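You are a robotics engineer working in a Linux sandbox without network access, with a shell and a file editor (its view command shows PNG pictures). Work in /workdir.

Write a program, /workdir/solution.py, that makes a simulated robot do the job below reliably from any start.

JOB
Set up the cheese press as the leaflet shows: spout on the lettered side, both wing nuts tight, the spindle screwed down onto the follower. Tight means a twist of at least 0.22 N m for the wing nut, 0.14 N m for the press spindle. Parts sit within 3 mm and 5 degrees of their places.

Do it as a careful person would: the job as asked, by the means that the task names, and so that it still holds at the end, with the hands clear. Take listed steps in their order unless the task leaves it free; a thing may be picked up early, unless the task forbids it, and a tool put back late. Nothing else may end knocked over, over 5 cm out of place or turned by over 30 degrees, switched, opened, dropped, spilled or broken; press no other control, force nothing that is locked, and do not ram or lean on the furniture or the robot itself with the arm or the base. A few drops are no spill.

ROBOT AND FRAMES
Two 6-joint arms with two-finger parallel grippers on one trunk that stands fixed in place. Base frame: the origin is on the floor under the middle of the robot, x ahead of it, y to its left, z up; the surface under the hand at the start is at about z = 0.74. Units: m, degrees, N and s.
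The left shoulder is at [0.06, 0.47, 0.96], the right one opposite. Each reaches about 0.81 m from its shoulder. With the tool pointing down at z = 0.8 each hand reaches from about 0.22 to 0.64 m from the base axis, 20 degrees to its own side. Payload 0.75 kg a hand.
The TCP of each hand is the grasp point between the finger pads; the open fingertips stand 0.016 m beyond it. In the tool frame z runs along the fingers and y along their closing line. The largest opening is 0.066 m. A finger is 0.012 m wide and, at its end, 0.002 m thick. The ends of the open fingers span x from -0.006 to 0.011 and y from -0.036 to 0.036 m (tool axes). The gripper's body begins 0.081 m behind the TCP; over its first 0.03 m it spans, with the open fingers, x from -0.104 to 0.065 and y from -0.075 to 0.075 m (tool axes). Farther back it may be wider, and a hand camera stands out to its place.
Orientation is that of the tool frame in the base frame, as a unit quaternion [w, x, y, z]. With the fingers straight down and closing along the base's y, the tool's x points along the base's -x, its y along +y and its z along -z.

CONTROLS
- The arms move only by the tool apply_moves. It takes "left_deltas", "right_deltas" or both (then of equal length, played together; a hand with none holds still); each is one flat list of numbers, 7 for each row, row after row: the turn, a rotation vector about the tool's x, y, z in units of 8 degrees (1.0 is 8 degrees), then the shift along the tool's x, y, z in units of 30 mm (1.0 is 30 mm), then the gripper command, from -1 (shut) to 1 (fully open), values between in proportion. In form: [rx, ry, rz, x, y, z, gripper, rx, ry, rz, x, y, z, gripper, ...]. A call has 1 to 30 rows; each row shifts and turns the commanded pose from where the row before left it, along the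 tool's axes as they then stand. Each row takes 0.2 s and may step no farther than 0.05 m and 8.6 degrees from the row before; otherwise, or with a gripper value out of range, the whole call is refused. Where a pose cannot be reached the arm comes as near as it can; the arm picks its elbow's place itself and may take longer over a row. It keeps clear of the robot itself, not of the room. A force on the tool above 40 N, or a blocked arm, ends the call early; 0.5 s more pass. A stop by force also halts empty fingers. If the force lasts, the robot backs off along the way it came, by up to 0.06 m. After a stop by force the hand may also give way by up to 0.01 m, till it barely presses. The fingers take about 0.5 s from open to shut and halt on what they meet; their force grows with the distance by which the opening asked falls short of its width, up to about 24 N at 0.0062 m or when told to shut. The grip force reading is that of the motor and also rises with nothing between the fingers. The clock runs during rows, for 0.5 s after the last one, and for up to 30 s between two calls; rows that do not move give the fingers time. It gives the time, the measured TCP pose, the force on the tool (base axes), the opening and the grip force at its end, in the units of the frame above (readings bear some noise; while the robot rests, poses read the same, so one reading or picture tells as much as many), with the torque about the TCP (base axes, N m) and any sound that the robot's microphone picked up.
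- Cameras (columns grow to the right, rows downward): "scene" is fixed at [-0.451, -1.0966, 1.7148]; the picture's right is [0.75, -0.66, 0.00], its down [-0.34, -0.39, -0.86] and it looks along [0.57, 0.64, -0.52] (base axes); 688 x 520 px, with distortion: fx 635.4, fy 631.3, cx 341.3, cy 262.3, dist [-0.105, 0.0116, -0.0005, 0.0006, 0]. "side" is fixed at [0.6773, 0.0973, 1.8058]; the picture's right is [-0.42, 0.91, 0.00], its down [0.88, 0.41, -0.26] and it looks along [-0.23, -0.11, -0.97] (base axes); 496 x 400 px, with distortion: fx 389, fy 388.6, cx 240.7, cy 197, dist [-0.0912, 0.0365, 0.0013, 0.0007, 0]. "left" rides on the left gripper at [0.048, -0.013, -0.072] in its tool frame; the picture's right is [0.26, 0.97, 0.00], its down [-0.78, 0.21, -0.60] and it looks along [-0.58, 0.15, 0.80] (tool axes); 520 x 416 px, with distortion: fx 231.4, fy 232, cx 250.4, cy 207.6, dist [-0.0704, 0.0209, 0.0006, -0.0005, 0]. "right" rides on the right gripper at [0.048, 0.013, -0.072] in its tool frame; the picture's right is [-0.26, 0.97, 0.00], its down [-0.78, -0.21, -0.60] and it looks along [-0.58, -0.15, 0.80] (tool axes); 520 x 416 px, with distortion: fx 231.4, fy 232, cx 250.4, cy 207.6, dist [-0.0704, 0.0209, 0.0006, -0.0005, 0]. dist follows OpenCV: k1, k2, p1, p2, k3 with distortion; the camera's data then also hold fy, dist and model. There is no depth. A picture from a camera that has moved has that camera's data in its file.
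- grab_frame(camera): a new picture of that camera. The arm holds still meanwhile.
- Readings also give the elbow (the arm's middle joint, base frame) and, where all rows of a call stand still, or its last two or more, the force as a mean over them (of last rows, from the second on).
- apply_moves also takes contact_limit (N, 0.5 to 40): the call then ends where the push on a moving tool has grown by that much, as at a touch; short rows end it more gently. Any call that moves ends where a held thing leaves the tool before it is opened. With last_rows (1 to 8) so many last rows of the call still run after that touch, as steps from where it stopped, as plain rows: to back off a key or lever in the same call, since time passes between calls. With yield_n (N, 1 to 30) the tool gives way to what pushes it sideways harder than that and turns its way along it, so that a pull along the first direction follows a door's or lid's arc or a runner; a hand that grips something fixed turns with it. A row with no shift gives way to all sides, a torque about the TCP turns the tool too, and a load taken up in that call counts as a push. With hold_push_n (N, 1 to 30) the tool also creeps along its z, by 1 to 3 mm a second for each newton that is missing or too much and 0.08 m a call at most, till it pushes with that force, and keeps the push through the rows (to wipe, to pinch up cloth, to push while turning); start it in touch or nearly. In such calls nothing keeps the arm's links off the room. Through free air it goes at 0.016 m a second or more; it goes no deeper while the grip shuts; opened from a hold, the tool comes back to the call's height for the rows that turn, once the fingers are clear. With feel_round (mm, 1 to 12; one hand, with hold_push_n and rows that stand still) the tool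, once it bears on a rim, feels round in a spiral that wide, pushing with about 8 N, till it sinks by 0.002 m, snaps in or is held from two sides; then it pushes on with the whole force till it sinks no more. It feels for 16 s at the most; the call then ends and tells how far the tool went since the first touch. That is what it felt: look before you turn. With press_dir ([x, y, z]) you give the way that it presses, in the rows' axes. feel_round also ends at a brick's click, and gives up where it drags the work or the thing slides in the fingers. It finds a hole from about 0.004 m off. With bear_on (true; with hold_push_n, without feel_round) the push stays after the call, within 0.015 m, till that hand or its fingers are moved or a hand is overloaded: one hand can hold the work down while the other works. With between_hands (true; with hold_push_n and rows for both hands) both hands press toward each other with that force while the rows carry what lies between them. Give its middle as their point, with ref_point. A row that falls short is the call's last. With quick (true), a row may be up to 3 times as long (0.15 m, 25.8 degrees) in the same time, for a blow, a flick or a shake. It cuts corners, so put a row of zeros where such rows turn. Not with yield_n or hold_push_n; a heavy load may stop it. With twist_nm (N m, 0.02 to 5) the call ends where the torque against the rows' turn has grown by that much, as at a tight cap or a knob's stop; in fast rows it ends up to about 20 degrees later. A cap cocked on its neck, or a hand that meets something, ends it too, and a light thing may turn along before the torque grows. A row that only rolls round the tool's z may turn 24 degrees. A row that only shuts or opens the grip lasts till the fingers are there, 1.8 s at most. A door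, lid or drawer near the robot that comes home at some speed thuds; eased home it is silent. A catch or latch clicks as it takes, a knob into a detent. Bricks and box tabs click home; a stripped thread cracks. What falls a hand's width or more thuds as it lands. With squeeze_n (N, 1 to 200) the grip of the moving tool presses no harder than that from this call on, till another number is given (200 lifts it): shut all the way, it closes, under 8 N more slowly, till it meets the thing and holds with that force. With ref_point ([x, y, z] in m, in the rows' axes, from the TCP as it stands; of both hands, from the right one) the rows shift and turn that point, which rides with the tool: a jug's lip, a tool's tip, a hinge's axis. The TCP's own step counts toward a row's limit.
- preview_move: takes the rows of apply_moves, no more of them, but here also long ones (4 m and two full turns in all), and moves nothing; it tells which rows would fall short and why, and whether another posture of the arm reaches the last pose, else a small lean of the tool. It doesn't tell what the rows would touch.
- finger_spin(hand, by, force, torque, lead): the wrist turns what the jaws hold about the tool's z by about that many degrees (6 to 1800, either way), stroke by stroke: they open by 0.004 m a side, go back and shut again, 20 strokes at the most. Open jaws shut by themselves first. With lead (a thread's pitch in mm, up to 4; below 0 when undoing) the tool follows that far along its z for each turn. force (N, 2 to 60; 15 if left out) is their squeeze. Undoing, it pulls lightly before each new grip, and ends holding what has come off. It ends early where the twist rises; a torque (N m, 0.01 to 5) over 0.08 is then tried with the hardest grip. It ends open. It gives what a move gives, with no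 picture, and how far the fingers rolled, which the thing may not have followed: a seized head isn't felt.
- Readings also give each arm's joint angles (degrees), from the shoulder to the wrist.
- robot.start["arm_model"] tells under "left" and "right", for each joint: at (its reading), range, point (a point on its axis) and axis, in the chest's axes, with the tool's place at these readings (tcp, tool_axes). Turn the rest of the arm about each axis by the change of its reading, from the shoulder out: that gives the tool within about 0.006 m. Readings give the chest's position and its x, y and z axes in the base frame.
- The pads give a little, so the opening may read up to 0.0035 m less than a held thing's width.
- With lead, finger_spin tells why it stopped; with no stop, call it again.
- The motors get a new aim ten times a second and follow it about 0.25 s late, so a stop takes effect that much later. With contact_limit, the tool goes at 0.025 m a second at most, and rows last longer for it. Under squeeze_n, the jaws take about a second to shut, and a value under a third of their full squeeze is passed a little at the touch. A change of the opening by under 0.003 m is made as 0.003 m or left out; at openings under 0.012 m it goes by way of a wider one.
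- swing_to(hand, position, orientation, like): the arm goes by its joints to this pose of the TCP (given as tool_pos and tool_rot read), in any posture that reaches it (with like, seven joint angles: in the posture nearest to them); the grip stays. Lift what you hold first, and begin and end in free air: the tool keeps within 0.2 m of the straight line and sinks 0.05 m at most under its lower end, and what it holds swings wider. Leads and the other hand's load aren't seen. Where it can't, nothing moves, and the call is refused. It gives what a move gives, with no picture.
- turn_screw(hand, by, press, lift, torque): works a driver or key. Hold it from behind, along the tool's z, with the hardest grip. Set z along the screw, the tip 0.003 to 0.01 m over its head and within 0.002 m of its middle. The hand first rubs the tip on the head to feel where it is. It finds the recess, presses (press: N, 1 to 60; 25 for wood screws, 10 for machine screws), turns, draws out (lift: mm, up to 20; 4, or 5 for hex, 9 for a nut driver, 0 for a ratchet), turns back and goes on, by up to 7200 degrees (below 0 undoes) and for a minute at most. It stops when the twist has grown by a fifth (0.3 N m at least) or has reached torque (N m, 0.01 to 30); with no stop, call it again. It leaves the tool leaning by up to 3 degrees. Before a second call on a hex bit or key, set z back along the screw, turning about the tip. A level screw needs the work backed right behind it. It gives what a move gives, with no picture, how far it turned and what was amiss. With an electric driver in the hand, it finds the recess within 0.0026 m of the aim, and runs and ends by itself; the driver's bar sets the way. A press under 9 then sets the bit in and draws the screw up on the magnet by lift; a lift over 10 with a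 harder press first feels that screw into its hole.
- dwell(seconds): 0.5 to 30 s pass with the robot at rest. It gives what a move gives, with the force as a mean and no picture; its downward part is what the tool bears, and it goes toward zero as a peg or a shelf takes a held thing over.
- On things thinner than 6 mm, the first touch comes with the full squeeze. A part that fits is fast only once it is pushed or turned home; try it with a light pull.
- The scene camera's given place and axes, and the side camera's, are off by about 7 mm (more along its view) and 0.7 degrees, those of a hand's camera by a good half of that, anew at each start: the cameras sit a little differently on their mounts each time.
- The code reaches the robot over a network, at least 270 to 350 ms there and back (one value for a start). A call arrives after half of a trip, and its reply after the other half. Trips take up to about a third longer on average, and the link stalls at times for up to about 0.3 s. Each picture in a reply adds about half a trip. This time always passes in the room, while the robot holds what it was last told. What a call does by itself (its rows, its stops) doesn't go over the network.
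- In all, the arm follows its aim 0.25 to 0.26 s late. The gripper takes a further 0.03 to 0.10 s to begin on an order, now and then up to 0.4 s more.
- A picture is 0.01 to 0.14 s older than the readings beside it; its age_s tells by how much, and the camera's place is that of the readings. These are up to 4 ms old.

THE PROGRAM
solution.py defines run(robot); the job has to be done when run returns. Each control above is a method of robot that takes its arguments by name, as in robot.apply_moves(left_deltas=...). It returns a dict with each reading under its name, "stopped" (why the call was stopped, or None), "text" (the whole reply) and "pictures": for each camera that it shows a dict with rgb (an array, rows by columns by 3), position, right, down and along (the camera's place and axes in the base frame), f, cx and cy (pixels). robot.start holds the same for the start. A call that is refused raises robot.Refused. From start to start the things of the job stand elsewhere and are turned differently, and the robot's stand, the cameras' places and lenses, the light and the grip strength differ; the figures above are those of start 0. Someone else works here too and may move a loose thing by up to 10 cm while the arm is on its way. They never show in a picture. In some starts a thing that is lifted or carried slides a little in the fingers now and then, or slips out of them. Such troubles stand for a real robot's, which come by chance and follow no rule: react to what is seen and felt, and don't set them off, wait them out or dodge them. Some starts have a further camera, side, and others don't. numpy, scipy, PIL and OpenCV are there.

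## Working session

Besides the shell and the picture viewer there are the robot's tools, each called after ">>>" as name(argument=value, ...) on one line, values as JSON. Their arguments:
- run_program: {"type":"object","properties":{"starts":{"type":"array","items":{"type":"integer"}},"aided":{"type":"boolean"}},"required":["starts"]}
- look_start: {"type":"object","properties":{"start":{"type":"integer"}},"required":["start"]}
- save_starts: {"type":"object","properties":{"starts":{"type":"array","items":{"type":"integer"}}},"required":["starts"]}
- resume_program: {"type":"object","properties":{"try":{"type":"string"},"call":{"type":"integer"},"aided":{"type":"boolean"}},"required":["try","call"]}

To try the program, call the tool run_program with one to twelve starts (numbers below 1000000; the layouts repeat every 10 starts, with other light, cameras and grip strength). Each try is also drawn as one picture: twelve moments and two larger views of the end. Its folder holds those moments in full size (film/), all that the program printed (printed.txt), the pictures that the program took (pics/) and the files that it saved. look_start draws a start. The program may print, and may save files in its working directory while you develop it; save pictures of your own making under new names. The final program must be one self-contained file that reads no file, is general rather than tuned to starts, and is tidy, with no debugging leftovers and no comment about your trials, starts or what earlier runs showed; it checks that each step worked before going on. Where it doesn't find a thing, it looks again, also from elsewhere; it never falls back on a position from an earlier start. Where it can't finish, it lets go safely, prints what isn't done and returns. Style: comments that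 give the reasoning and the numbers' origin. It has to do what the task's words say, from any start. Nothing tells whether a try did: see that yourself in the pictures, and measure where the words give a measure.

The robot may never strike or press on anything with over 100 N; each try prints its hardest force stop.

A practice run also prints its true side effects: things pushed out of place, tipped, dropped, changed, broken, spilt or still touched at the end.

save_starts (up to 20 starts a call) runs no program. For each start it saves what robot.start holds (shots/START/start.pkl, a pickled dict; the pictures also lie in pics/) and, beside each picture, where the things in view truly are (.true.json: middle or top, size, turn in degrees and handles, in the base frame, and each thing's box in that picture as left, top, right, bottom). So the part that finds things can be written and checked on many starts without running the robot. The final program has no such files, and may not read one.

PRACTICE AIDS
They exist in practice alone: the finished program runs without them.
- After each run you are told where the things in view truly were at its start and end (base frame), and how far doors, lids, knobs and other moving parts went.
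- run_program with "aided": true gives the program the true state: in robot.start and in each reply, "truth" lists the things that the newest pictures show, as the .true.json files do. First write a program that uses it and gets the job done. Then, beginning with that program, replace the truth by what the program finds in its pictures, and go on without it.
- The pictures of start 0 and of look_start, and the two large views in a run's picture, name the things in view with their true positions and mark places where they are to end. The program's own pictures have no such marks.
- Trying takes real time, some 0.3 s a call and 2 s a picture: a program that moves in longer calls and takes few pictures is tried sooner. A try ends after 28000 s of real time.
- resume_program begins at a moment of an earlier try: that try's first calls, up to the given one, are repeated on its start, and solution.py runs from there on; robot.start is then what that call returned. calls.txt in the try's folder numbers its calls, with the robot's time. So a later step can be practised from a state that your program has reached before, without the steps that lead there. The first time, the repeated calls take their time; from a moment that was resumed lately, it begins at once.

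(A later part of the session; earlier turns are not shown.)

```bash
cd /workdir; cat src/a_geometry.py src/b_shapes.py
```

```text
"""Sets up the cheese press with two soft arms and their hand cameras."""
import contextlib
import functools
import itertools
from collections import namedtuple

import cv2
import numpy as np
from scipy.spatial import ConvexHull, cKDTree
from scipy.spatial.transform import Rotation

# ---------------------------------------------------------------- geometry
# Poses are 4x4 matrices. A twist is a small shift (m) and turn (rad) in one 6-vector.

X, Y, Z = np.eye(3)
TABLE = 0.74
inv = np.linalg.inv
norm = np.linalg.norm


class Trouble(Exception):
    """A step did not work; the text says what was seen."""


def shift(*offset):
    pose = np.eye(4)
    pose[:3, 3] = np.ravel(offset)
    return pose


def turn(axis, degrees):
    pose = np.eye(4)
    pose[:3, :3] = cv2.Rodrigues(np.radians(degrees) * np.asarray(axis, float))[0]
    return pose


def raised(pose, height):
    return shift(0, 0, height) @ pose


def place(pose, points):
    return points @ pose[:3, :3].T + pose[:3, 3]


def nudged(pose, twist):
    """The pose shifted, and turned about its own origin, in the axes that it is given in."""
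    result = turn(twist[3:], np.degrees(1)) @ pose
    result[:3, 3] = pose[:3, 3] + twist[:3]
    return result


def twist_between(start, end):
    return np.r_[end[:3, 3] - start[:3, 3], Rotation.from_matrix(end[:3, :3] @ start[:3, :3].T).as_rotvec()]


def cross_matrix(v):
    return np.array([[0, -v[2], v[1]], [v[2], 0, -v[0]], [-v[1], v[0], 0]])


def spread(mm, degrees):
    """Standard deviations of a twist; each argument is one number or one for each axis."""
    return np.r_[np.ones(3) * mm / 1000, np.ones(3) * np.radians(degrees)]


def heading(vector):
    return np.degrees(np.arctan2(vector[1], vector[0]))


def angle_between(a, b):
    return np.degrees(np.arctan2(norm(np.cross(a, b)), a @ b))


def wrapped(degrees, period=360):
    return (degrees + period / 2) % period - period / 2


def pointing(azimuth, lean, roll=0):
    """A tool that points down, leans by so much towards the azimuth and is then rolled about its fingers."""
    return turn(Z, azimuth) @ turn(Y, 180 - lean) @ turn(Z, roll)


# -------------------------------------------------------------- kinematics
# Link lengths and joint ranges are those of robot.start["arm_model"]. The six angles are waist, shoulder,
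# elbow, forearm roll, wrist pitch and wrist roll. The left arm reads its three roll joints with the other sign.

SHOULDER = {'left': np.array([0.06, 0.47, 0.96]), 'right': np.array([0.06, -0.47, 0.96])}
JOINT_SIGN = {'left': np.array([-1, 1, 1, -1, 1, -1]), 'right': np.ones(6)}
JOINT_AXES = (Z, Y, Y, Z, Y, Z)
LINKS = np.array([[0, 0, 0], [0.06, 0, 0.3], [0, 0, 0.3], [0, 0, 0], [0, 0, 0], [0, 0, 0.1997]])
# Some degrees inside the ranges. Elbow and wrist pitch also stay off their stretched, singular positions.
JOINT_LOW = np.array([-120, -90, 30, -165, 12, -168])
JOINT_HIGH = np.array([120, 66, 165, 165, 120, 168])


def chain(side, angles):
    """The joints' axes, a point on each, and the tool's pose."""
    pose, axes, points = shift(SHOULDER[side]), [], []
    for axis, angle, link in zip(JOINT_AXES, angles, LINKS):
        axes.append(pose[:3, :3] @ axis)
        points.append(pose[:3, 3])
        pose = pose @ turn(axis, angle) @ shift(link)
    return np.array(axes), np.array(points), pose


def joint_angles(side, tool):
    """The angles with the elbow up and the wrist bent down, or None beyond the arm's reach."""
    upper, fore = norm(LINKS[1]), norm(LINKS[2])
    wrist = place(tool, -LINKS[5]) - SHOULDER[side]
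    cosine = (wrist @ wrist - upper ** 2 - fore ** 2) / (2 * upper * fore)
    if abs(cosine) > 1:
        return None
    bend, crook = np.arccos(cosine), np.arctan2(LINKS[1, 0], LINKS[1, 2])
    lean = np.arctan2(norm(wrist[:2]), wrist[2]) - np.arctan2(fore * np.sin(bend), upper + fore * cosine)
    rest = (turn(Z, heading(wrist)) @ turn(Y, np.degrees(lean + bend))).T @ tool
    return np.r_[heading(wrist), np.degrees([lean - crook, bend + crook]), heading(rest[:2, 2]),
                 angle_between(rest[:3, 2], Z), heading([-rest[2, 0], rest[2, 1]])]


def gravity_torques(side, angles):
    """Rough N m on each joint from upper arm, forearm and gripper; they only scale the sag."""
    axes, points, tool = chain(side, angles)
    masses = ((0.8, 0.3 * points[1] + 0.7 * points[2], 1), (0.75, 0.4 * points[2] + 0.6 * points[3], 2),
              (0.9, place(tool, np.array([-0.01, 0, -0.115])), 5))
    torques = np.zeros(6)
    for mass, centre, last in masses:
        lever = centre - points[:last + 1]
        torques[:last + 1] += 9.81 * mass * (lever[:, 0] * axes[:last + 1, 1] - lever[:, 1] * axes[:last + 1, 0])
    return torques


# ------------------------------------------------------------------ shapes

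class Shape:
    """A rigid thing made of convex blocks and upright rings, with points along the edges that pictures show."""

    def __init__(self, step):
        self.step = step
        self.edge_points = self.edge_ways = self.skin = np.zeros((0, 3))
        self.blocks, self.rings, self.rounding = [], [], None

    def _edges(self, points, ways, seen):
        self.skin = np.vstack([self.skin, points])
        if seen:
            self.edge_points = np.vstack([self.edge_points, points])
            self.edge_ways = np.vstack([self.edge_ways, ways])

    def line(self, start, end, seen=True):
        way = np.subtract(end, start)
        count = max(2, round(norm(way) / self.step))
        self._edges(start + np.outer((np.arange(count) + 0.5) / count, way), np.tile(way / norm(way), (count, 1)), seen)
        return self

    def circle(self, z, radius, x=0, y=0, seen=True):
        angles = np.linspace(0, 2 * np.pi, max(12, int(2 * np.pi * radius / self.step)), endpoint=False)
        out = np.c_[np.cos(angles), np.sin(angles), 0 * angles]
        self._edges([x, y, z] + radius * out, np.cross(Z, out), seen)
        return self

    def block(self, *layers, seen=True):
        """The convex body through these polygons, which have equally many corners."""
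        layers = np.array(layers, float)
        for start, end in itertools.chain(zip(layers.reshape(-1, 3), np.roll(layers, 1, 1).reshape(-1, 3)),
                                          zip(layers[:-1].reshape(-1, 3), layers[1:].reshape(-1, 3))):
            self.line(start, end, seen)
        self.skin = np.vstack([self.skin, *layers])
        self.blocks.append(np.unique(ConvexHull(layers.reshape(-1, 3)).equations.round(7), axis=0))
        return self

    def box(self, xs, ys, zs, seen=True):
        corners = (xs[0], ys[0]), (xs[1], ys[0]), (xs[1], ys[1]), (xs[0], ys[1])
        return self.block(*[[(x, y, z) for x, y in corners] for z in zs], seen=seen)

    def ring(self, zs, radius, bore=0, x=0, y=0, rims=(True, True), seen=True):
        for z, rim in zip(zs, rims):
            for r in filter(None, (radius, bore)):
                self.circle(z, r, x, y, seen and rim)
        for out in (X, Y, -X, -Y):
            self.line([x, y, zs[0]] + radius * out, [x, y, zs[1]] + radius * out, seen=False)
        self.rings.append((x, y, *zs, radius, bore, seen))
        return self

    def without(self, test):
        keep = ~test(*self.edge_points.T)
        self.edge_points, self.edge_ways = self.edge_points[keep], self.edge_ways[keep]
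        return self

    def outline(self, eye):
        """Edge points and their directions, with the rings' outlines as they are seen from the eye."""
        points, ways = [self.edge_points], [self.edge_ways]
        for x, y, low, high, radius, _, seen in self.rings:
            if seen:
                count = max(2, round((high - low) / self.step))
                towards = np.arctan2(eye[1] - y, eye[0] - x)
                half = np.arccos(min(1, radius / (np.hypot(eye[0] - x, eye[1] - y) + 1e-9)))
                for angle in (towards - half, towards + half):
                    foot = [x + radius * np.cos(angle), y + radius * np.sin(angle), low]
                    points.append(foot + np.outer((np.arange(count) + 0.5) / count, (high - low) * Z))
                    ways.append(np.tile(Z, (count, 1)))
        return np.vstack(points), np.vstack(ways)

    def rounded(self, points, ways, eye):
        """Moves the points on the first block's edges to where these show if they are rounded off."""
        if not self.rounding:
            return points
        planes = self.blocks[0]
        out = (abs(points @ planes[:, :3].T + planes[:, 3]) < 1e-6) @ planes[:, :3]
        grazing = np.cross(ways, eye - points)
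        grazing *= np.sign((grazing * out).sum(1, keepdims=True)) / norm(grazing, axis=1, keepdims=True)
        shows = np.where((grazing * out).sum(1, keepdims=True) > 1, grazing, out / np.sqrt(2))
        return points + self.rounding * (shows - out) * (norm(out, axis=1, keepdims=True) > 1.2)

    def hides(self, points, eye, grow=-0.0002):
        """Which points have the shape, grown by so much, between themselves and the eye."""
        way = eye - points + 1e-9
        hidden = np.zeros(len(points), bool)
        for planes in self.blocks:
            rate = way @ planes[:, :3].T
            cut = (grow - planes[:, 3] - points @ planes[:, :3].T) / rate
            hidden |= np.where(rate > 0, cut, 1).min(1, initial=1) > np.where(rate < 0, cut, 0).max(1, initial=0)
        flat = (way[:, :2] ** 2).sum(1)
        for x, y, low, high, radius, bore, _ in self.rings:
            ends = (np.array([[low - grow], [high + grow]]) - points[:, 2]) / way[:, 2]
            out = points[:, :2] - [x, y]
            nearest = -(out * way[:, :2]).sum(1) / flat
            miss = (out ** 2).sum(1) / flat - nearest ** 2
            outer, inner = (np.sqrt(np.maximum(r ** 2 / flat - miss, 0)) for r in (radius + grow, max(bore - grow, 0)))
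            enter = np.maximum(np.maximum(ends.min(0), 0), nearest - outer)
            leave = np.minimum(np.minimum(ends.max(0), 1), nearest + outer)
            hidden |= (leave > enter) & ((not bore) | (enter < nearest - inner) | (leave > nearest + inner))
        return hidden

    def distance(self, points):
        """How far the nearest of the points is outside (below 0: inside); a little too low at corners."""
        least = [(points @ planes[:, :3].T + planes[:, 3]).max(1).min() for planes in self.blocks]
        for x, y, low, high, radius, bore, _ in self.rings:
            out = np.hypot(points[:, 0] - x, points[:, 1] - y)
            across = np.maximum(out - radius, bore - out) if bore else out - radius
            least.append(np.maximum(across, np.maximum(low - points[:, 2], points[:, 2] - high)).min())
        return min(least)

    def done(self):
        self.middle = (self.skin.min(0) + self.skin.max(0)) / 2
        self.radius = norm(self.skin - self.middle, axis=1).max()
        return self


def clearance(shape, pose, other, other_pose, enough=0.03):
    apart = norm(place(pose, shape.middle) - place(other_pose, other.middle)) - shape.radius - other.radius
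    if apart > enough:
        return apart
    relative = inv(other_pose) @ pose
    return min(other.distance(place(relative, shape.skin)), shape.distance(place(inv(relative), other.skin)))


# The parts' sizes, measured in close pictures. Each has its origin in the middle of its underside, z up.
ROD_X, ROD_TOP, ROD_RADIUS = 0.095, 0.2055, 0.004
BASE_HALF, BASE_TOP = (0.12, 0.08), 0.035
TUBE_LENGTH, BAR_HEIGHT, WASHER_HEIGHT, SPINDLE_LENGTH = 0.124, 0.02, 0.004, 0.074
BOARD_TOP, SPOUT_LENGTH = 0.01, 0.1046
BOARD_HALF, STANDS, STAND_TOP = (0.11, 0.09), ((-0.08, -0.057), (-0.01, -0.057)), 0.02
PLATES = {'base': (BASE_HALF, BASE_TOP), 'board': (BOARD_HALF, BOARD_TOP)}
SIGNS = (-1, 1)


def both(half):
    return -half, half


def base_shape():
    """It stands on hidden feet. The lettering, and so the spout, is on the side of -y. Rods and pegs taper."""
    shape = Shape(0.006).box(both(BASE_HALF[0]), both(BASE_HALF[1]), (0.005, BASE_TOP))
    shape.rounding = 0.0025
    for sign in SIGNS:
        shape.ring((BASE_TOP, 0.2015), ROD_RADIUS, x=sign * ROD_X, rims=(True, False))
        shape.ring((0.2015, ROD_TOP), 0.003, x=sign * ROD_X, seen=False)
        for other in SIGNS:
            shape.ring((BASE_TOP, 0.043), 0.0038, x=sign * 0.0475, y=other * 0.0475, rims=(True, False))
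            shape.ring((0.043, 0.047), 0.002, x=sign * 0.0475, y=other * 0.0475, seen=False)
    return shape


def tip_shape():
    """A rod's threaded end, with the origin at its top."""
    shape = Shape(0.002).ring((-0.025, -0.003), 0.0039, rims=(False, False))
    return shape.ring((-0.003, 0), 0.0029, seen=False).circle(0, 0.0029)


def tray_shape():
    """A round dish with four nubs that centre the mold; its wall is open towards the spout, along -y."""
    shape = Shape(0.004).ring((0.002, 0.0198), 0.062, 0.0588, rims=(False, True)).circle(0.0018, 0.062)
    for sign in SIGNS:
        shape.box((sign * 0.0112, sign * 0.0137), (-SPOUT_LENGTH, -0.06), (0.0018, 0.02))
        for other in SIGNS:
            shape.ring((0.003, 0.0095), 0.0028, x=sign * 0.037, y=other * 0.037, rims=(False, False))
    shape.without(lambda x, y, z: (abs(x) < 0.016) & (y < 0) & (y > -0.0621))
    return shape.ring((0, 0.003), 0.061, seen=False).box(both(0.0137), (-SPOUT_LENGTH, -0.06), (0.0018, 0.003), seen=False)


def mold_shape():
    """It is filled with curd up to 58 mm."""
    shape = Shape(0.005).ring((0.058, 0.085), 0.048, 0.0448, rims=(False, True)).circle(0.0016, 0.048)
    return shape.ring((0, 0.0584), 0.048, rims=(False, False)).circle(0.0584, 0.0445)


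def follower_shape():
    shape = Shape(0.004).ring((0, 0.008), 0.0435).ring((0.008, 0.0425), 0.0178, rims=(True, False))
    return shape.ring((0.0425, 0.045), 0.0155, seen=False).circle(0.045, 0.0155)


def crossbar_shape():
    shape = Shape(0.005).box(both(0.115), both(0.017), (0, BAR_HEIGHT))
    for x, radius in ((-ROD_X, 0.0045), (ROD_X, 0.0045), (0, 0.0068), (0, 0.011)):
        shape.circle(BAR_HEIGHT, radius, x)
    return shape


def nut_shape():
    """The wings lie along x."""
    shape = Shape(0.0025).ring((0, 0.0146), 0.0081, 0.004)
    wing = (0.008, 0.0037), (0.0209, 0.0101), (0.0226, 0.0209), (0.0148, 0.0228), (0.008, 0.014)
    for sign in SIGNS:
        shape.block(*[[(sign * x, y, z) for x, z in wing] for y in both(0.0014)])
    return shape


def spindle_shape():
    """A plain pilot, the thread, and an eight-sided knob with flats that face x and y."""
    shape = Shape(0.003).ring((0, 0.003), 0.003, rims=(True, False)).ring((0.003, 0.026), 0.0042, rims=(False, False))
    shape.ring((0.026, 0.0535), 0.0052, rims=(False, False))
    corners = np.array([place(turn(Z, 22.5 + 45 * k), X) for k in range(8)]) / np.cos(np.radians(22.5))
    knob = (0.0535, 0.0145), (0.0571, 0.0205), (0.071, 0.0205), (SPINDLE_LENGTH, 0.0173)
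    return shape.block(*[corners * half + z * Z for z, half in knob])


def board_shape():
    """The parts board with the spindle's holder, the two stands that the washers lie on and the tubes' pegs."""
    shape = Shape(0.007).box(both(BOARD_HALF[0]), both(BOARD_HALF[1]), (0, BOARD_TOP))
    shape.box((0.052, 0.088), (0.032, 0.068), (BOARD_TOP, 0.045)).circle(0.045, 0.007, 0.07, 0.05)
    for x, y in STANDS:
        shape.box((x - 0.005, x + 0.005), (y - 0.013, y + 0.013), (BOARD_TOP, STAND_TOP), seen=False)
        shape.ring((BOARD_TOP, 0.038), 0.0035, x=x, y=0.055, seen=False)
    return shape


def leaflet_shape():
    """An A3 sheet that leans back on its stand; the origin is the middle of its foot."""
    shape = Shape(0.012).block(*[[(x, 0, 0), (x, 0.134, 0.265), (x, 0.193, 0)] for x in both(0.21)])
    return shape.without(lambda x, y, z: y > 0.51 * z + 0.002)


SHAPES = {kind: shape.done() for kind, shape in {
    'base': base_shape(), 'tip': tip_shape(), 'tray': tray_shape(), 'mold': mold_shape(), 'follower': follower_shape(),
    'tube': Shape(0.004).ring((0, TUBE_LENGTH), 0.01, 0.0043), 'crossbar': crossbar_shape(),
    'washer': Shape(0.002).ring((0, WASHER_HEIGHT), 0.013, 0.00436), 'nut': nut_shape(),
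    'spindle': spindle_shape(), 'board': board_shape(), 'leaflet': leaflet_shape()}.items()}

# A finger in the tool frame as (z, x from, x to, thickness), from the hand pictures and the robot's description.
FINGER = (0.0162, -0.0013, 0.0087, 0.002), (-0.02, -0.0145, 0.0155, 0.0172), (-0.07, -0.032, 0.027, 0.04)
PAD_X = 0.003  # the middle of the fingertips
# The finger's edges that the hand camera sees against the room; y counts outwards from the pad.
FINGER_EDGES = (((0.0087, -0.0001, 0.0165), (-0.0013, -0.0004, 0.0158)),
                ((-0.0013, -0.0004, 0.0158), (-0.0233, 0.0057, -0.045)),
                ((0.0087, -0.0001, 0.0165), (0.0155, 0.0172, -0.02)))


@functools.lru_cache(100)
def fingers_shape(gap):
    shape = Shape(0.006)
    for sign in SIGNS:
        shape.block(*[[(x, sign * (gap / 2 + y), z) for x, y in ((back, 0), (front, 0), (front, thick), (back, thick))]
                      for z, back, front, thick in FINGER], seen=False)
    return shape.done()


def finger_edges(gap):
    shape = Shape(0.003)
    for sign, ends in itertools.product(SIGNS, FINGER_EDGES):
        shape.line(*[np.array([x, sign * (gap / 2 + y), z]) for x, y, z in ends])
    return shape.done()


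# The gripper behind the fingers: rail, motor, the bracket on one side and the camera on the other.
GRIPPER = (Shape(0.012).box(both(0.035), both(0.075), (-0.14, -0.07)).box(both(0.04), both(0.04), (-0.23, -0.14))
           .box((-0.11, -0.03), both(0.035), (-0.16, -0.1)).box((0.03, 0.07), both(0.035), (-0.11, -0.058)).done())

# What belongs to the robot's place: its platform, the arms' feet, and the wall behind the table.
PLATFORM_EDGE = 0.185
ROOM = (Shape(1).box((-0.4, PLATFORM_EDGE), both(0.6), (0.5, 0.81)).box((0.92, 1.2), both(1), (0.5, 2))
        .ring((0.8, 1.02), 0.09, 0, *SHOULDER['left'][:2]).ring((0.8, 1.02), 0.09, 0, *SHOULDER['right'][:2]).done())
```

```bash
cd /workdir; cat src/c_view.py src/d_hand.py
```

```text
# ---------------------------------------------------------------- pictures

# The best twist; what the picture alone says of it, in information form; how many edge points, and what part fit.
Fit = namedtuple('Fit', 'twist information pull points quality')
NO_FIT = Fit(np.zeros(6), np.zeros((6, 6)), np.zeros(6), 0, 0)
EDGE_WAYS = 8
BORDER = 64


class View:
    """One picture of a hand camera. Its pose is kept up to date by the filter."""

    def __init__(self, picture, camera):
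        self.camera = camera
        self.image = cv2.GaussianBlur(picture['rgb'].astype(np.float32), (0, 0), 0.6)
        self.size = np.array(self.image.shape[1::-1])
        self.focal = np.array([picture['f'], picture.get('fy', picture['f'])])
        self.centre = np.array([picture['cx'], picture['cy']])
        self.distortion = np.array(picture.get('dist', np.zeros(5)), float)
        self.covered = np.zeros(self.image.shape[:2], bool)
        self.maps, self.fits = {}, {}

    @property
    def eye(self):
        return self.camera.pose[:3, 3]

    def project(self, points):
        """Pixels of the points; those behind or far beside the camera come out beside the picture."""
        local = place(inv(self.camera.pose), points)
        x, y = np.moveaxis(np.clip(local[..., :2] / np.maximum(local[..., 2:], 1e-6), -2, 2), -1, 0)
        k1, k2, p1, p2, k3 = self.distortion
        r2 = x * x + y * y
        radial = 1 + r2 * (k1 + r2 * (k2 + r2 * k3))
        return self.centre + self.focal * np.stack([x * radial + 2 * p1 * x * y + p2 * (r2 + 2 * x * x),
                                                    y * radial + 2 * p2 * x * y + p1 * (r2 + 2 * y * y)], -1)

    def rays(self, pixels):
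        plane = cv2.undistortPoints(((pixels - self.centre) / self.focal).reshape(-1, 1, 2), np.eye(3), self.distortion)
        return np.c_[plane[:, 0], np.ones(len(plane))] @ self.camera.pose[:3, :3].T

    def at_height(self, pixels, z):
        rays = self.rays(np.asarray(pixels, float))
        return self.eye + rays * (z - self.eye[2]) / np.minimum(rays[:, 2:], -1e-3)

    def cover(self, shape, pose):
        """Marks the pixels that show this shape (the fingers), so that its edges are not taken for a part's."""
        columns, rows = (np.arange(2, n, 4.0) for n in self.size)
        far = self.eye + self.rays(np.stack(np.meshgrid(columns, rows), -1))
        hidden = shape.hides(place(inv(pose), far), place(inv(pose), self.eye), 0.0005)
        self.covered = cv2.resize(hidden.reshape(len(rows), -1).astype(np.float32), self.size) > 0.2

    def free(self, pixels):
        index = np.clip(pixels.round().astype(int), 0, self.size - 1)
        return ((pixels > 3) & (pixels < self.size - 4)).all(-1) & ~self.covered[index[..., 1], index[..., 0]]

    def sample(self, pixels, layer=None):
        flat = pixels.reshape(len(pixels), -1, 2).astype(np.float32)
        values = cv2.remap(self.image if layer is None else layer, flat, None, cv2.INTER_LINEAR,
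                           borderMode=cv2.BORDER_REPLICATE)
        return values.reshape(pixels.shape[:-1] + values.shape[2:])

    def outline(self, shape, pose, blockers=()):
        """The shape's visible edge points in the room, their pixels and the edges' normals in the picture."""
        eye = place(inv(pose), self.eye)
        local, ways = shape.outline(eye)
        points = place(pose, shape.rounded(local, ways, eye))
        pixels = self.project(points)
        seen = np.flatnonzero(self.free(pixels))
        seen = seen[~shape.hides(local[seen], eye)]
        for other, other_pose in blockers:
            seen = seen[~other.hides(place(inv(other_pose), points[seen]), place(inv(other_pose), self.eye), 0.0005)]
        along = self.project(points[seen] + 1e-4 * ways[seen] @ pose[:3, :3].T) - pixels[seen]
        along /= norm(along, axis=1, keepdims=True) + 1e-12
        return points[seen], pixels[seen], along[:, ::-1] * [1, -1]

    def flow(self, points, about):
        """How the points' pixels move with a twist about that point: (points, 2, 6)."""
        steps = np.stack([self.project(points + 1e-6 * axis) - self.project(points) for axis in (X, Y, Z)], -1) * 1e6
        return np.concatenate([steps, np.cross((points - about)[:, None], steps)], -1)

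    def nearest_edges(self, pixels, normals, reach):
        """For each pixel the offset along its normal to the most likely edge, and that edge's contrast."""
        offsets = np.arange(-reach - 1, reach + 1.01, 0.5)
        track = pixels[:, None] + normals[:, None] * offsets[:, None]
        colours = sum(self.sample(track + k * normals[:, None, ::-1] * [1, -1]) for k in (-1, 0, 1)) / 3
        slope = norm(colours[:, 2:] - colours[:, :-2], axis=2)
        before, here, after = slope[:, :-2], slope[:, 1:-1], slope[:, 2:]
        found = offsets[2:-2] + np.clip(0.25 * (before - after) / np.minimum(before - 2 * here + after, -1e-6), -1, 1)
        # Contrast counts against the brightness; the 25 keeps the grain of dark places from passing as edges.
        contrast = (here >= before) * (here > after) * here / (colours[:, 2:-2].mean(2) + 25)
        best = np.arange(len(pixels)), (np.minimum(contrast, 0.25) * np.exp(-(found / reach) ** 2)).argmax(1)
        return found[best], contrast[best]

    def edge_maps(self, level=0):
        """For each of some directions, how near every pixel is to such an edge (0 to 255), with a border.

        With each level the edges are spread twice as wide."""
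        if level not in self.maps:
            if level:
                size = 2 ** level + 1
                maps = [cv2.blur(cv2.dilate(edge, np.ones((size - 2, size - 2))), (size, size)) for edge in self.edge_maps(level - 1)]
            else:
                gx, gy = (cv2.Sobel(self.image, -1, *order) / 8 for order in ((1, 0), (0, 1)))
                slopes = [norm(gx * float(np.cos(a)) + gy * float(np.sin(a)), axis=2) for a in np.arange(EDGE_WAYS) * np.pi / EDGE_WAYS]
                edges = [10 * (slopes[k] - slopes[k - EDGE_WAYS // 2]) / (self.image.mean(2) + 25) for k in range(EDGE_WAYS)]
                maps = [self.bordered(cv2.GaussianBlur(np.clip(edge, 0, 1), (0, 0), 1.0), 0.15) for edge in edges]
            self.maps[level] = np.array(maps)
        return self.maps[level]

    def bordered(self, layer, unknown):
        return (255 * np.pad(np.where(self.covered, unknown, layer), BORDER, constant_values=unknown)).astype(np.uint8)

    def index(self, pixels):
        return np.clip(pixels.round().astype(int) + BORDER, 0, self.size + 2 * BORDER - 1)

    def colours(self):
        """Every pixel's colour against the green table's; where little of that shows, as this camera last saw it."""
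        if 'colours' not in self.maps:
            red, green, blue = np.moveaxis(np.log(self.image + 8), -1, 0)
            colours = np.dstack([red - green, blue - green, green])
            pixels = self.project(np.mgrid[0.22:0.8:0.01, -0.6:0.6:0.01, TABLE:1].reshape(3, -1).T)
            table = colours[tuple(pixels[self.free(pixels)].round().astype(int).T[::-1])]
            table = table[(table[:, 0] < -0.07) & (table[:, 1] < 0)]
            if len(table) > 150 or not hasattr(self.camera, 'table'):
                self.camera.table = np.median(table, 0)
            self.maps['colours'] = colours - self.camera.table
        return self.maps['colours']

    def edge_scores(self, pixels, normals, level=0):
        index = self.index(pixels)
        way = np.round(np.arctan2(normals[..., 1], normals[..., 0]) / np.pi * EDGE_WAYS).astype(int) % EDGE_WAYS
        return self.edge_maps(level)[way, index[..., 1], index[..., 0]].mean(-1) / 255

    def fit(self, shape, pose, covariance, blockers=()):
        """The twist of the shape that lays its edges on the picture's, given how uncertain the pose is."""
        root = np.linalg.cholesky(covariance + 1e-12 * np.eye(6))
        points, pixels, normals = self.outline(shape, pose, blockers)
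        if len(points) < 12:
            return NO_FIT
        some = slice(0, None, len(points) // 150 + 1)
        pixels, normals, flow = pixels[some], normals[some], self.flow(points[some], pose[:3, 3]) @ root
        doubt = np.percentile(norm(np.einsum('ni,nij->nj', normals, flow), axis=1), 70)
        fits, draw = [], np.random.default_rng(0)
        while len(fits) < (4 if doubt > 1 else 1) and all(fit.quality < 0.9 for _, fit in fits):
            # Where the edges may be pixels away, draw likely twists and home in on those that score best.
            best, width = np.zeros((1, 6)), 1.3 * (doubt > 1)
            while width * doubt > 0.4:
                tries = np.vstack([best, best[draw.integers(len(best), size=900)] + width * draw.normal(size=(900, 6))])
                level = int(np.clip(np.log2(width * doubt) - len(fits) % 2 - 0.5, 0, 3))
                scores = self.edge_scores(pixels + np.moveaxis(flow @ tries.T, -1, 0), normals, level)
                best, width = tries[np.argsort(0.004 * (tries ** 2).sum(1) - scores)[:12]], 0.6 * width
            units, fit = self.refine(shape, pose, root, best[0], blockers)
            fits.append((fit.quality - 0.004 * units @ units, fit))
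        return max(fits, key=lambda scored: scored[0])[1]

    def refine(self, shape, pose, root, units, blockers):
        """Gauss-Newton with ever shorter searches, in units of the prior's spread.

        Neighbouring points share their errors, so all together count as no more than 20 measurements of 0.5 px."""
        for reach in (4, 3, 3, 2, 2):
            points, pixels, normals = self.outline(shape, nudged(pose, root @ units), blockers)
            if len(points) < 12:
                return units, NO_FIT
            rows = np.einsum('ni,nij->nj', normals, self.flow(points, pose[:3, 3] + (root @ units)[:3]))
            offsets, contrast = self.nearest_edges(pixels, normals, reach)
            weights = np.clip(contrast / 0.1, 0, 1) * (contrast > 0.03) / (1 + (offsets / (0.3 * reach)) ** 2) ** 2
            weights *= min(1, 20 / (weights.sum() + 1e-9)) / 0.5 ** 2
            information = rows.T @ (rows * weights[:, None])
            pull = information @ root @ units + rows.T @ (weights * offsets)
            units = np.linalg.solve(np.eye(6) + root.T @ information @ root, root.T @ pull)
        return units, Fit(root @ units, information, pull, len(points), np.mean((abs(offsets) < 1) & (contrast > 0.03)))


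# ------------------------------------------------------------------ filter

class Thing:
    """Something with a pose in its parent's frame. Its errors are a twist in the parent's axes."""
    unknowns, lost = 6, False

    def __init__(self, name, shape=None, parent=None, local=np.eye(4)):
        self.name, self.shape, self.parent, self.local = name, shape, parent, local

    @property
    def pose(self):
        return self.parent.pose @ self.local if self.parent else self.local

    def effect(self, about):
        """The twist about that point of the room which each of the unknowns causes."""
        axes = self.parent.pose[:3, :3] if self.parent else np.eye(3)
        return np.block([[axes, cross_matrix(self.pose[:3, 3] - about) @ axes], [np.zeros((3, 3)), axes]])

    def correct(self, step):
        self.local = nudged(self.local, step)


class Linkage(Thing):
    """An arm's true tool pose. Each joint is off its reading by an offset, a sag and a play that gravity takes up."""
    unknowns = 18
    # In degrees, and degrees for each N m: the sizes that the robot's description and calibration pictures give.
    SPREAD = np.array([1, 1, 1, 2.5, 2.5, 2.5, 0, 0.06, 0.1, 0.6, 0.6, 0.6, 0, 0, 0, 0.12, 0.12, 0.12])

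    def __init__(self, side):
        super().__init__(side + ' arm')
        self.side, self.errors = side, np.zeros(18)

    def basis(self, angles):
        torques = gravity_torques(self.side, angles)
        return np.hstack([np.eye(6), np.diag(torques), np.diag(np.tanh(torques / 0.05))])

    def set(self, angles):
        self.angles, self.terms = angles, self.basis(angles)
        self.correct(0)

    def effect(self, about):
        return np.radians(np.hstack([np.cross(self.axes, about - self.pivots), self.axes]).T) @ self.terms

    def correct(self, step):
        self.errors = self.errors + step
        self.axes, self.pivots, self.local = chain(self.side, self.angles + self.terms @ self.errors)


class Filter:
    """One Kalman filter for both arms' errors, the cameras' mounts and all parts' poses."""

    def __init__(self):
        self.slots, self.covariance = {}, np.zeros((0, 0))

    def put(self, thing, deviations):
        """Takes the thing in, or forgets how it was measured; it is now known this well."""
        if thing not in self.slots:
            self.slots[thing] = slice(len(self.covariance), len(self.covariance) + thing.unknowns)
            self.covariance = np.pad(self.covariance, (0, thing.unknowns))
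        self.fade(thing, 0, deviations)
        return thing

    def fade(self, thing, keep, deviations):
        slot = self.slots[thing]
        self.covariance[slot] *= keep
        self.covariance[:, slot] *= keep
        self.covariance[slot, slot] += np.diag(np.square(deviations))

    def effect(self, thing, about):
        matrix = np.zeros((6, len(self.covariance)))
        while thing:
            matrix[:, self.slots[thing]] = thing.effect(about)
            thing = thing.parent
        return matrix

    def relative(self, thing, other):
        """How the unknowns move the thing against the other, and the covariance of that twist."""
        about = thing.pose[:3, 3]
        matrix = self.effect(thing, about) - self.effect(other, about)
        return matrix, matrix @ self.covariance @ matrix.T

    def learn(self, thing, other, fit):
        """Takes in a fit of the thing against the other."""
        matrix, covariance = self.relative(thing, other)
        shared = self.covariance @ matrix.T
        gain = shared @ inv(np.eye(6) + fit.information @ covariance)
        self.covariance -= gain @ fit.information @ shared.T
        self.covariance = (self.covariance + self.covariance.T) / 2
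        for each, slot in self.slots.items():
            each.correct(gain[slot] @ fit.pull)


# ------------------------------------------------------------------- hands

# What the joint errors do not explain: it changes over about 25 degrees of joint travel.
HAND_SLACK = spread([0.7, 0.7, 0.9], [0.25, 0.25, 0.15])
MOUNT_SLACK = spread(3, 0.4)
FULL_GAP = 0.066
# A command never runs farther ahead of a joint than this (degrees); the motors are at their limit by then.
MOST_TRAIL = 2.5


def camera_pose(picture):
    pose = shift(picture['position'])
    pose[:3, :3] = Rotation.from_matrix(np.array([picture[axis] for axis in ('right', 'down', 'along')]).T).as_matrix()
    return pose


class Hand(Thing):
    """One arm with its gripper and camera. Poses are true ones; angles are as the motors read them."""

    def __init__(self, robot, belief, side):
        super().__init__(side, GRIPPER, belief.put(Linkage(side), Linkage.SPREAD))
        self.robot, self.belief, self.side = robot, belief, side
        belief.put(self, HAND_SLACK)
        self.parent.set(self.read_angles(robot.start))
        self.take(robot.start)
        self.mount = inv(self.read_pose(robot.start)) @ camera_pose(robot.start['pictures'][side])
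        self.camera = belief.put(Thing(side + ' camera', None, self, self.mount), MOUNT_SLACK)
        self.command, self.opening, self.held = self.angles - self.friction(self.angles)[0], self.gap, None

    @property
    def angles(self):
        return self.parent.angles

    def read_pose(self, reply):
        pose = shift(reply[self.side + '_tool_pos'])
        pose[:3, :3] = Rotation.from_quat(np.roll(reply[self.side + '_tool_rot'], -1)).as_matrix()
        return pose

    def read_angles(self, reply):
        """From the tool's pose, which is read more finely than the joints are."""
        coarse = np.delete(reply[self.side + '_joint angles'], 2) * JOINT_SIGN[self.side]
        fine = joint_angles(self.side, self.read_pose(reply))
        return fine if fine is not None and abs(fine - coarse).max() < 3 else coarse

    def take(self, reply):
        self.moved_to(self.read_angles(reply))
        self.gap = reply[self.side + '_finger_gap']
        self.force, self.torque = (np.array(reply[self.side + key]) for key in ('_wrist_force', '_ft_torque'))

    def moved_to(self, angles):
        travel = abs(angles - self.angles).max()
        keep = np.exp(-travel / 25 - 0.04 * min(travel, 1))
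        self.local = nudged(np.eye(4), keep * twist_between(np.eye(4), self.local))
        self.belief.fade(self, keep, np.sqrt(1 - keep ** 2) * HAND_SLACK)
        self.parent.set(angles)

    def picture(self, picture=None):
        """A new view. The joints creep, so the arm's pose is taken from the picture's own data."""
        picture = picture or self.robot.grab_frame(camera=self.side)['pictures'][self.side]
        angles = joint_angles(self.side, camera_pose(picture) @ inv(self.mount))
        if angles is not None and abs(angles - self.angles).max() < 5:
            self.moved_to(angles)
        view = View(picture, self.camera)
        view.hand, view.angles = self, self.angles
        if self.gap > 0.055 and not self.held:
            self.sight_fingers(view)
        view.cover(fingers_shape(round(self.gap, 3)), self.pose)
        return view

    def sight_fingers(self, view):
        """The open fingers tell where on the gripper the camera sits."""
        covariance = self.belief.relative(self, self.camera)[1]
        if covariance[:3, :3].trace() > 0.0005 ** 2:
            fit = view.fit(finger_edges(self.gap), self.pose, covariance)
            if fit.quality > 0.6:
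                self.belief.learn(self, self.camera, fit)

    def aim(self, pose):
        """The motor angles that bring the tool truly to the pose, or None."""
        angles = joint_angles(self.side, pose @ inv(self.local))
        if angles is None or (angles < JOINT_LOW).any() or (angles > JOINT_HIGH).any():
            return None
        return angles - self.parent.basis(angles) @ self.parent.errors

    def friction(self, angles):
        """A joint rests within a band round its command: the band's middle and half width, in degrees."""
        torques = gravity_torques(self.side, angles)
        return (np.array([0, 0.45, 0.45, 0, 0, 0]) + np.array([0, 0.07, 0, 2, 0.5, 0]) * torques,
                np.array([0.12, 0.35, 0.42, 0.27, 0.27, 0.22]) + np.array([0, 0.055, 0, 0, 0, 0]) * abs(torques))

    def send(self, commands, **options):
        """Commands these motor angles one after the other. Returns why the robot stopped early, or None."""
        rows, last = [], chain(self.side, self.command)[2]
        for command in commands:
            pose = chain(self.side, command)[2]
            step = twist_between(np.eye(4), inv(last) @ pose)
            rows.append([*np.degrees(step[3:]) / 8, *step[:3] / 0.03, 2 * self.opening / FULL_GAP - 1])
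            last = pose
        for first in range(0, len(rows), 30):
            deltas = np.clip(rows[first:first + 30], -9, [9] * 6 + [1]).ravel().tolist()
            self.reply = self.robot.apply_moves(**{self.side + '_deltas': deltas}, **options)
            self.take(self.reply)
            if self.reply['stopped']:
                self.command = self.angles - self.friction(self.angles)[0]
                return self.reply['stopped']
        self.command = commands[-1]
        return None

    def follow(self, path, touching=False, **options):
        """Moves through these motor angles, leading each joint by the friction that it has to overcome.

        In free air the command ends in the middle of the friction band, where the joints do not creep."""
        middle, half = self.friction(self.angles)
        start = last = self.angles
        trail, commands = np.clip(start - self.command - middle, -MOST_TRAIL, MOST_TRAIL), []
        for angles in path:
            middle, half = self.friction(angles)
            way = np.sign(angles - last)
            due = np.clip(abs(angles - last) / 0.06 - 0.3, 0, 1) * (-way * trail < half)
            trail = trail + due * (-way * half - trail)
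            commands.append(angles - middle - trail)
            last = angles
        commands += [commands[-1]] * 2 + [last - middle] * (not touching)
        stopped = self.send(subdivided([self.command] + commands, self.side), **options)
        if not stopped and not touching:
            # Only changes of the command matter, so loads and model errors are dropped from the reckoning here.
            trail = np.where(abs(self.angles - start) > 2, 0, self.angles - self.command - middle)
            self.command = self.angles - middle - np.clip(trail, -half, half)
        return stopped

    def line(self, goal, step=0.012):
        """Motor angles along the straight way to the pose."""
        start = self.pose
        twist = twist_between(start, goal)
        count = int(max(norm(twist[:3]) / step, np.degrees(norm(twist[3:])) / 4)) + 1
        path = [self.aim(nudged(start, twist * k / count)) for k in range(1, count + 1)]
        if path[-1] is None:
            raise Trouble(f'the {self.side} hand does not reach {goal[:3, 3].round(3)}')
        return [angles for angles in path if angles is not None]

    def move(self, goal, step=0.012, **options):
        return self.follow(self.line(goal, step), **options)

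    def settle(self, goal, within=0.001, point=np.zeros(3), tries=6):
        """Corrects until that point of the tool is so near its goal; the joints stick and slip by about 1 mm."""
        for _ in range(tries):
            error = twist_between(self.pose @ shift(point), goal @ shift(point))
            if norm(error[:3]) < within and np.degrees(norm(error[3:])) < max(0.8, 500 * within):
                return True
            if self.move(goal):
                break
        return False

    def dab(self, goal, rise, press):
        """Rises to so far over the pose and comes down to so far under it, with every joint arriving from the same
        side each time. Where the tool lands then repeats to about 0.4 mm, so a miss can be allowed for."""
        heights = np.arange(rise, -press - 0.001, -0.002)
        path = [self.aim(raised(goal, height)) for height in heights]
        if any(angles is None for angles in path):
            raise Trouble(f'the {self.side} hand does not reach {goal[:3, 3].round(3)}')
        # 0.3 degrees take every joint through its play; that is made up in the first third of the way down.
        detour = 0.3 * np.sign(path[0] - path[-1]) * np.clip(1 - 3 * (rise - heights) / (rise + press), 0, 1)[:, None]
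        lifted = self.line(raised(self.pose, max(0, goal[2, 3] + rise - self.pose[2, 3])), 0.004)
        return self.follow([*lifted, path[0] + detour[0], *(path + detour)], touching=True)

    def relax(self):
        """Takes back what the command has run ahead of the arm while it touched something."""
        self.send(subdivided([self.command, self.angles - self.friction(self.angles)[0]], self.side))

    def grip(self, opening, squeeze=200):
        self.opening = min(opening, FULL_GAP)
        return self.send([self.command], squeeze_n=squeeze)


def subdivided(path, side):
    """The path after its first point, with points put in so that no row exceeds 35 mm or 7.5 degrees."""
    result = []
    for start, end in zip(path, path[1:]):
        twist = twist_between(chain(side, start)[2], chain(side, end)[2])
        count = int(max(norm(twist[:3]) / 0.035, np.degrees(norm(twist[3:])) / 7.5, abs(end - start).max() / 12)) + 1
        result += list(np.linspace(start, end, count + 1)[1:])
    return result
```

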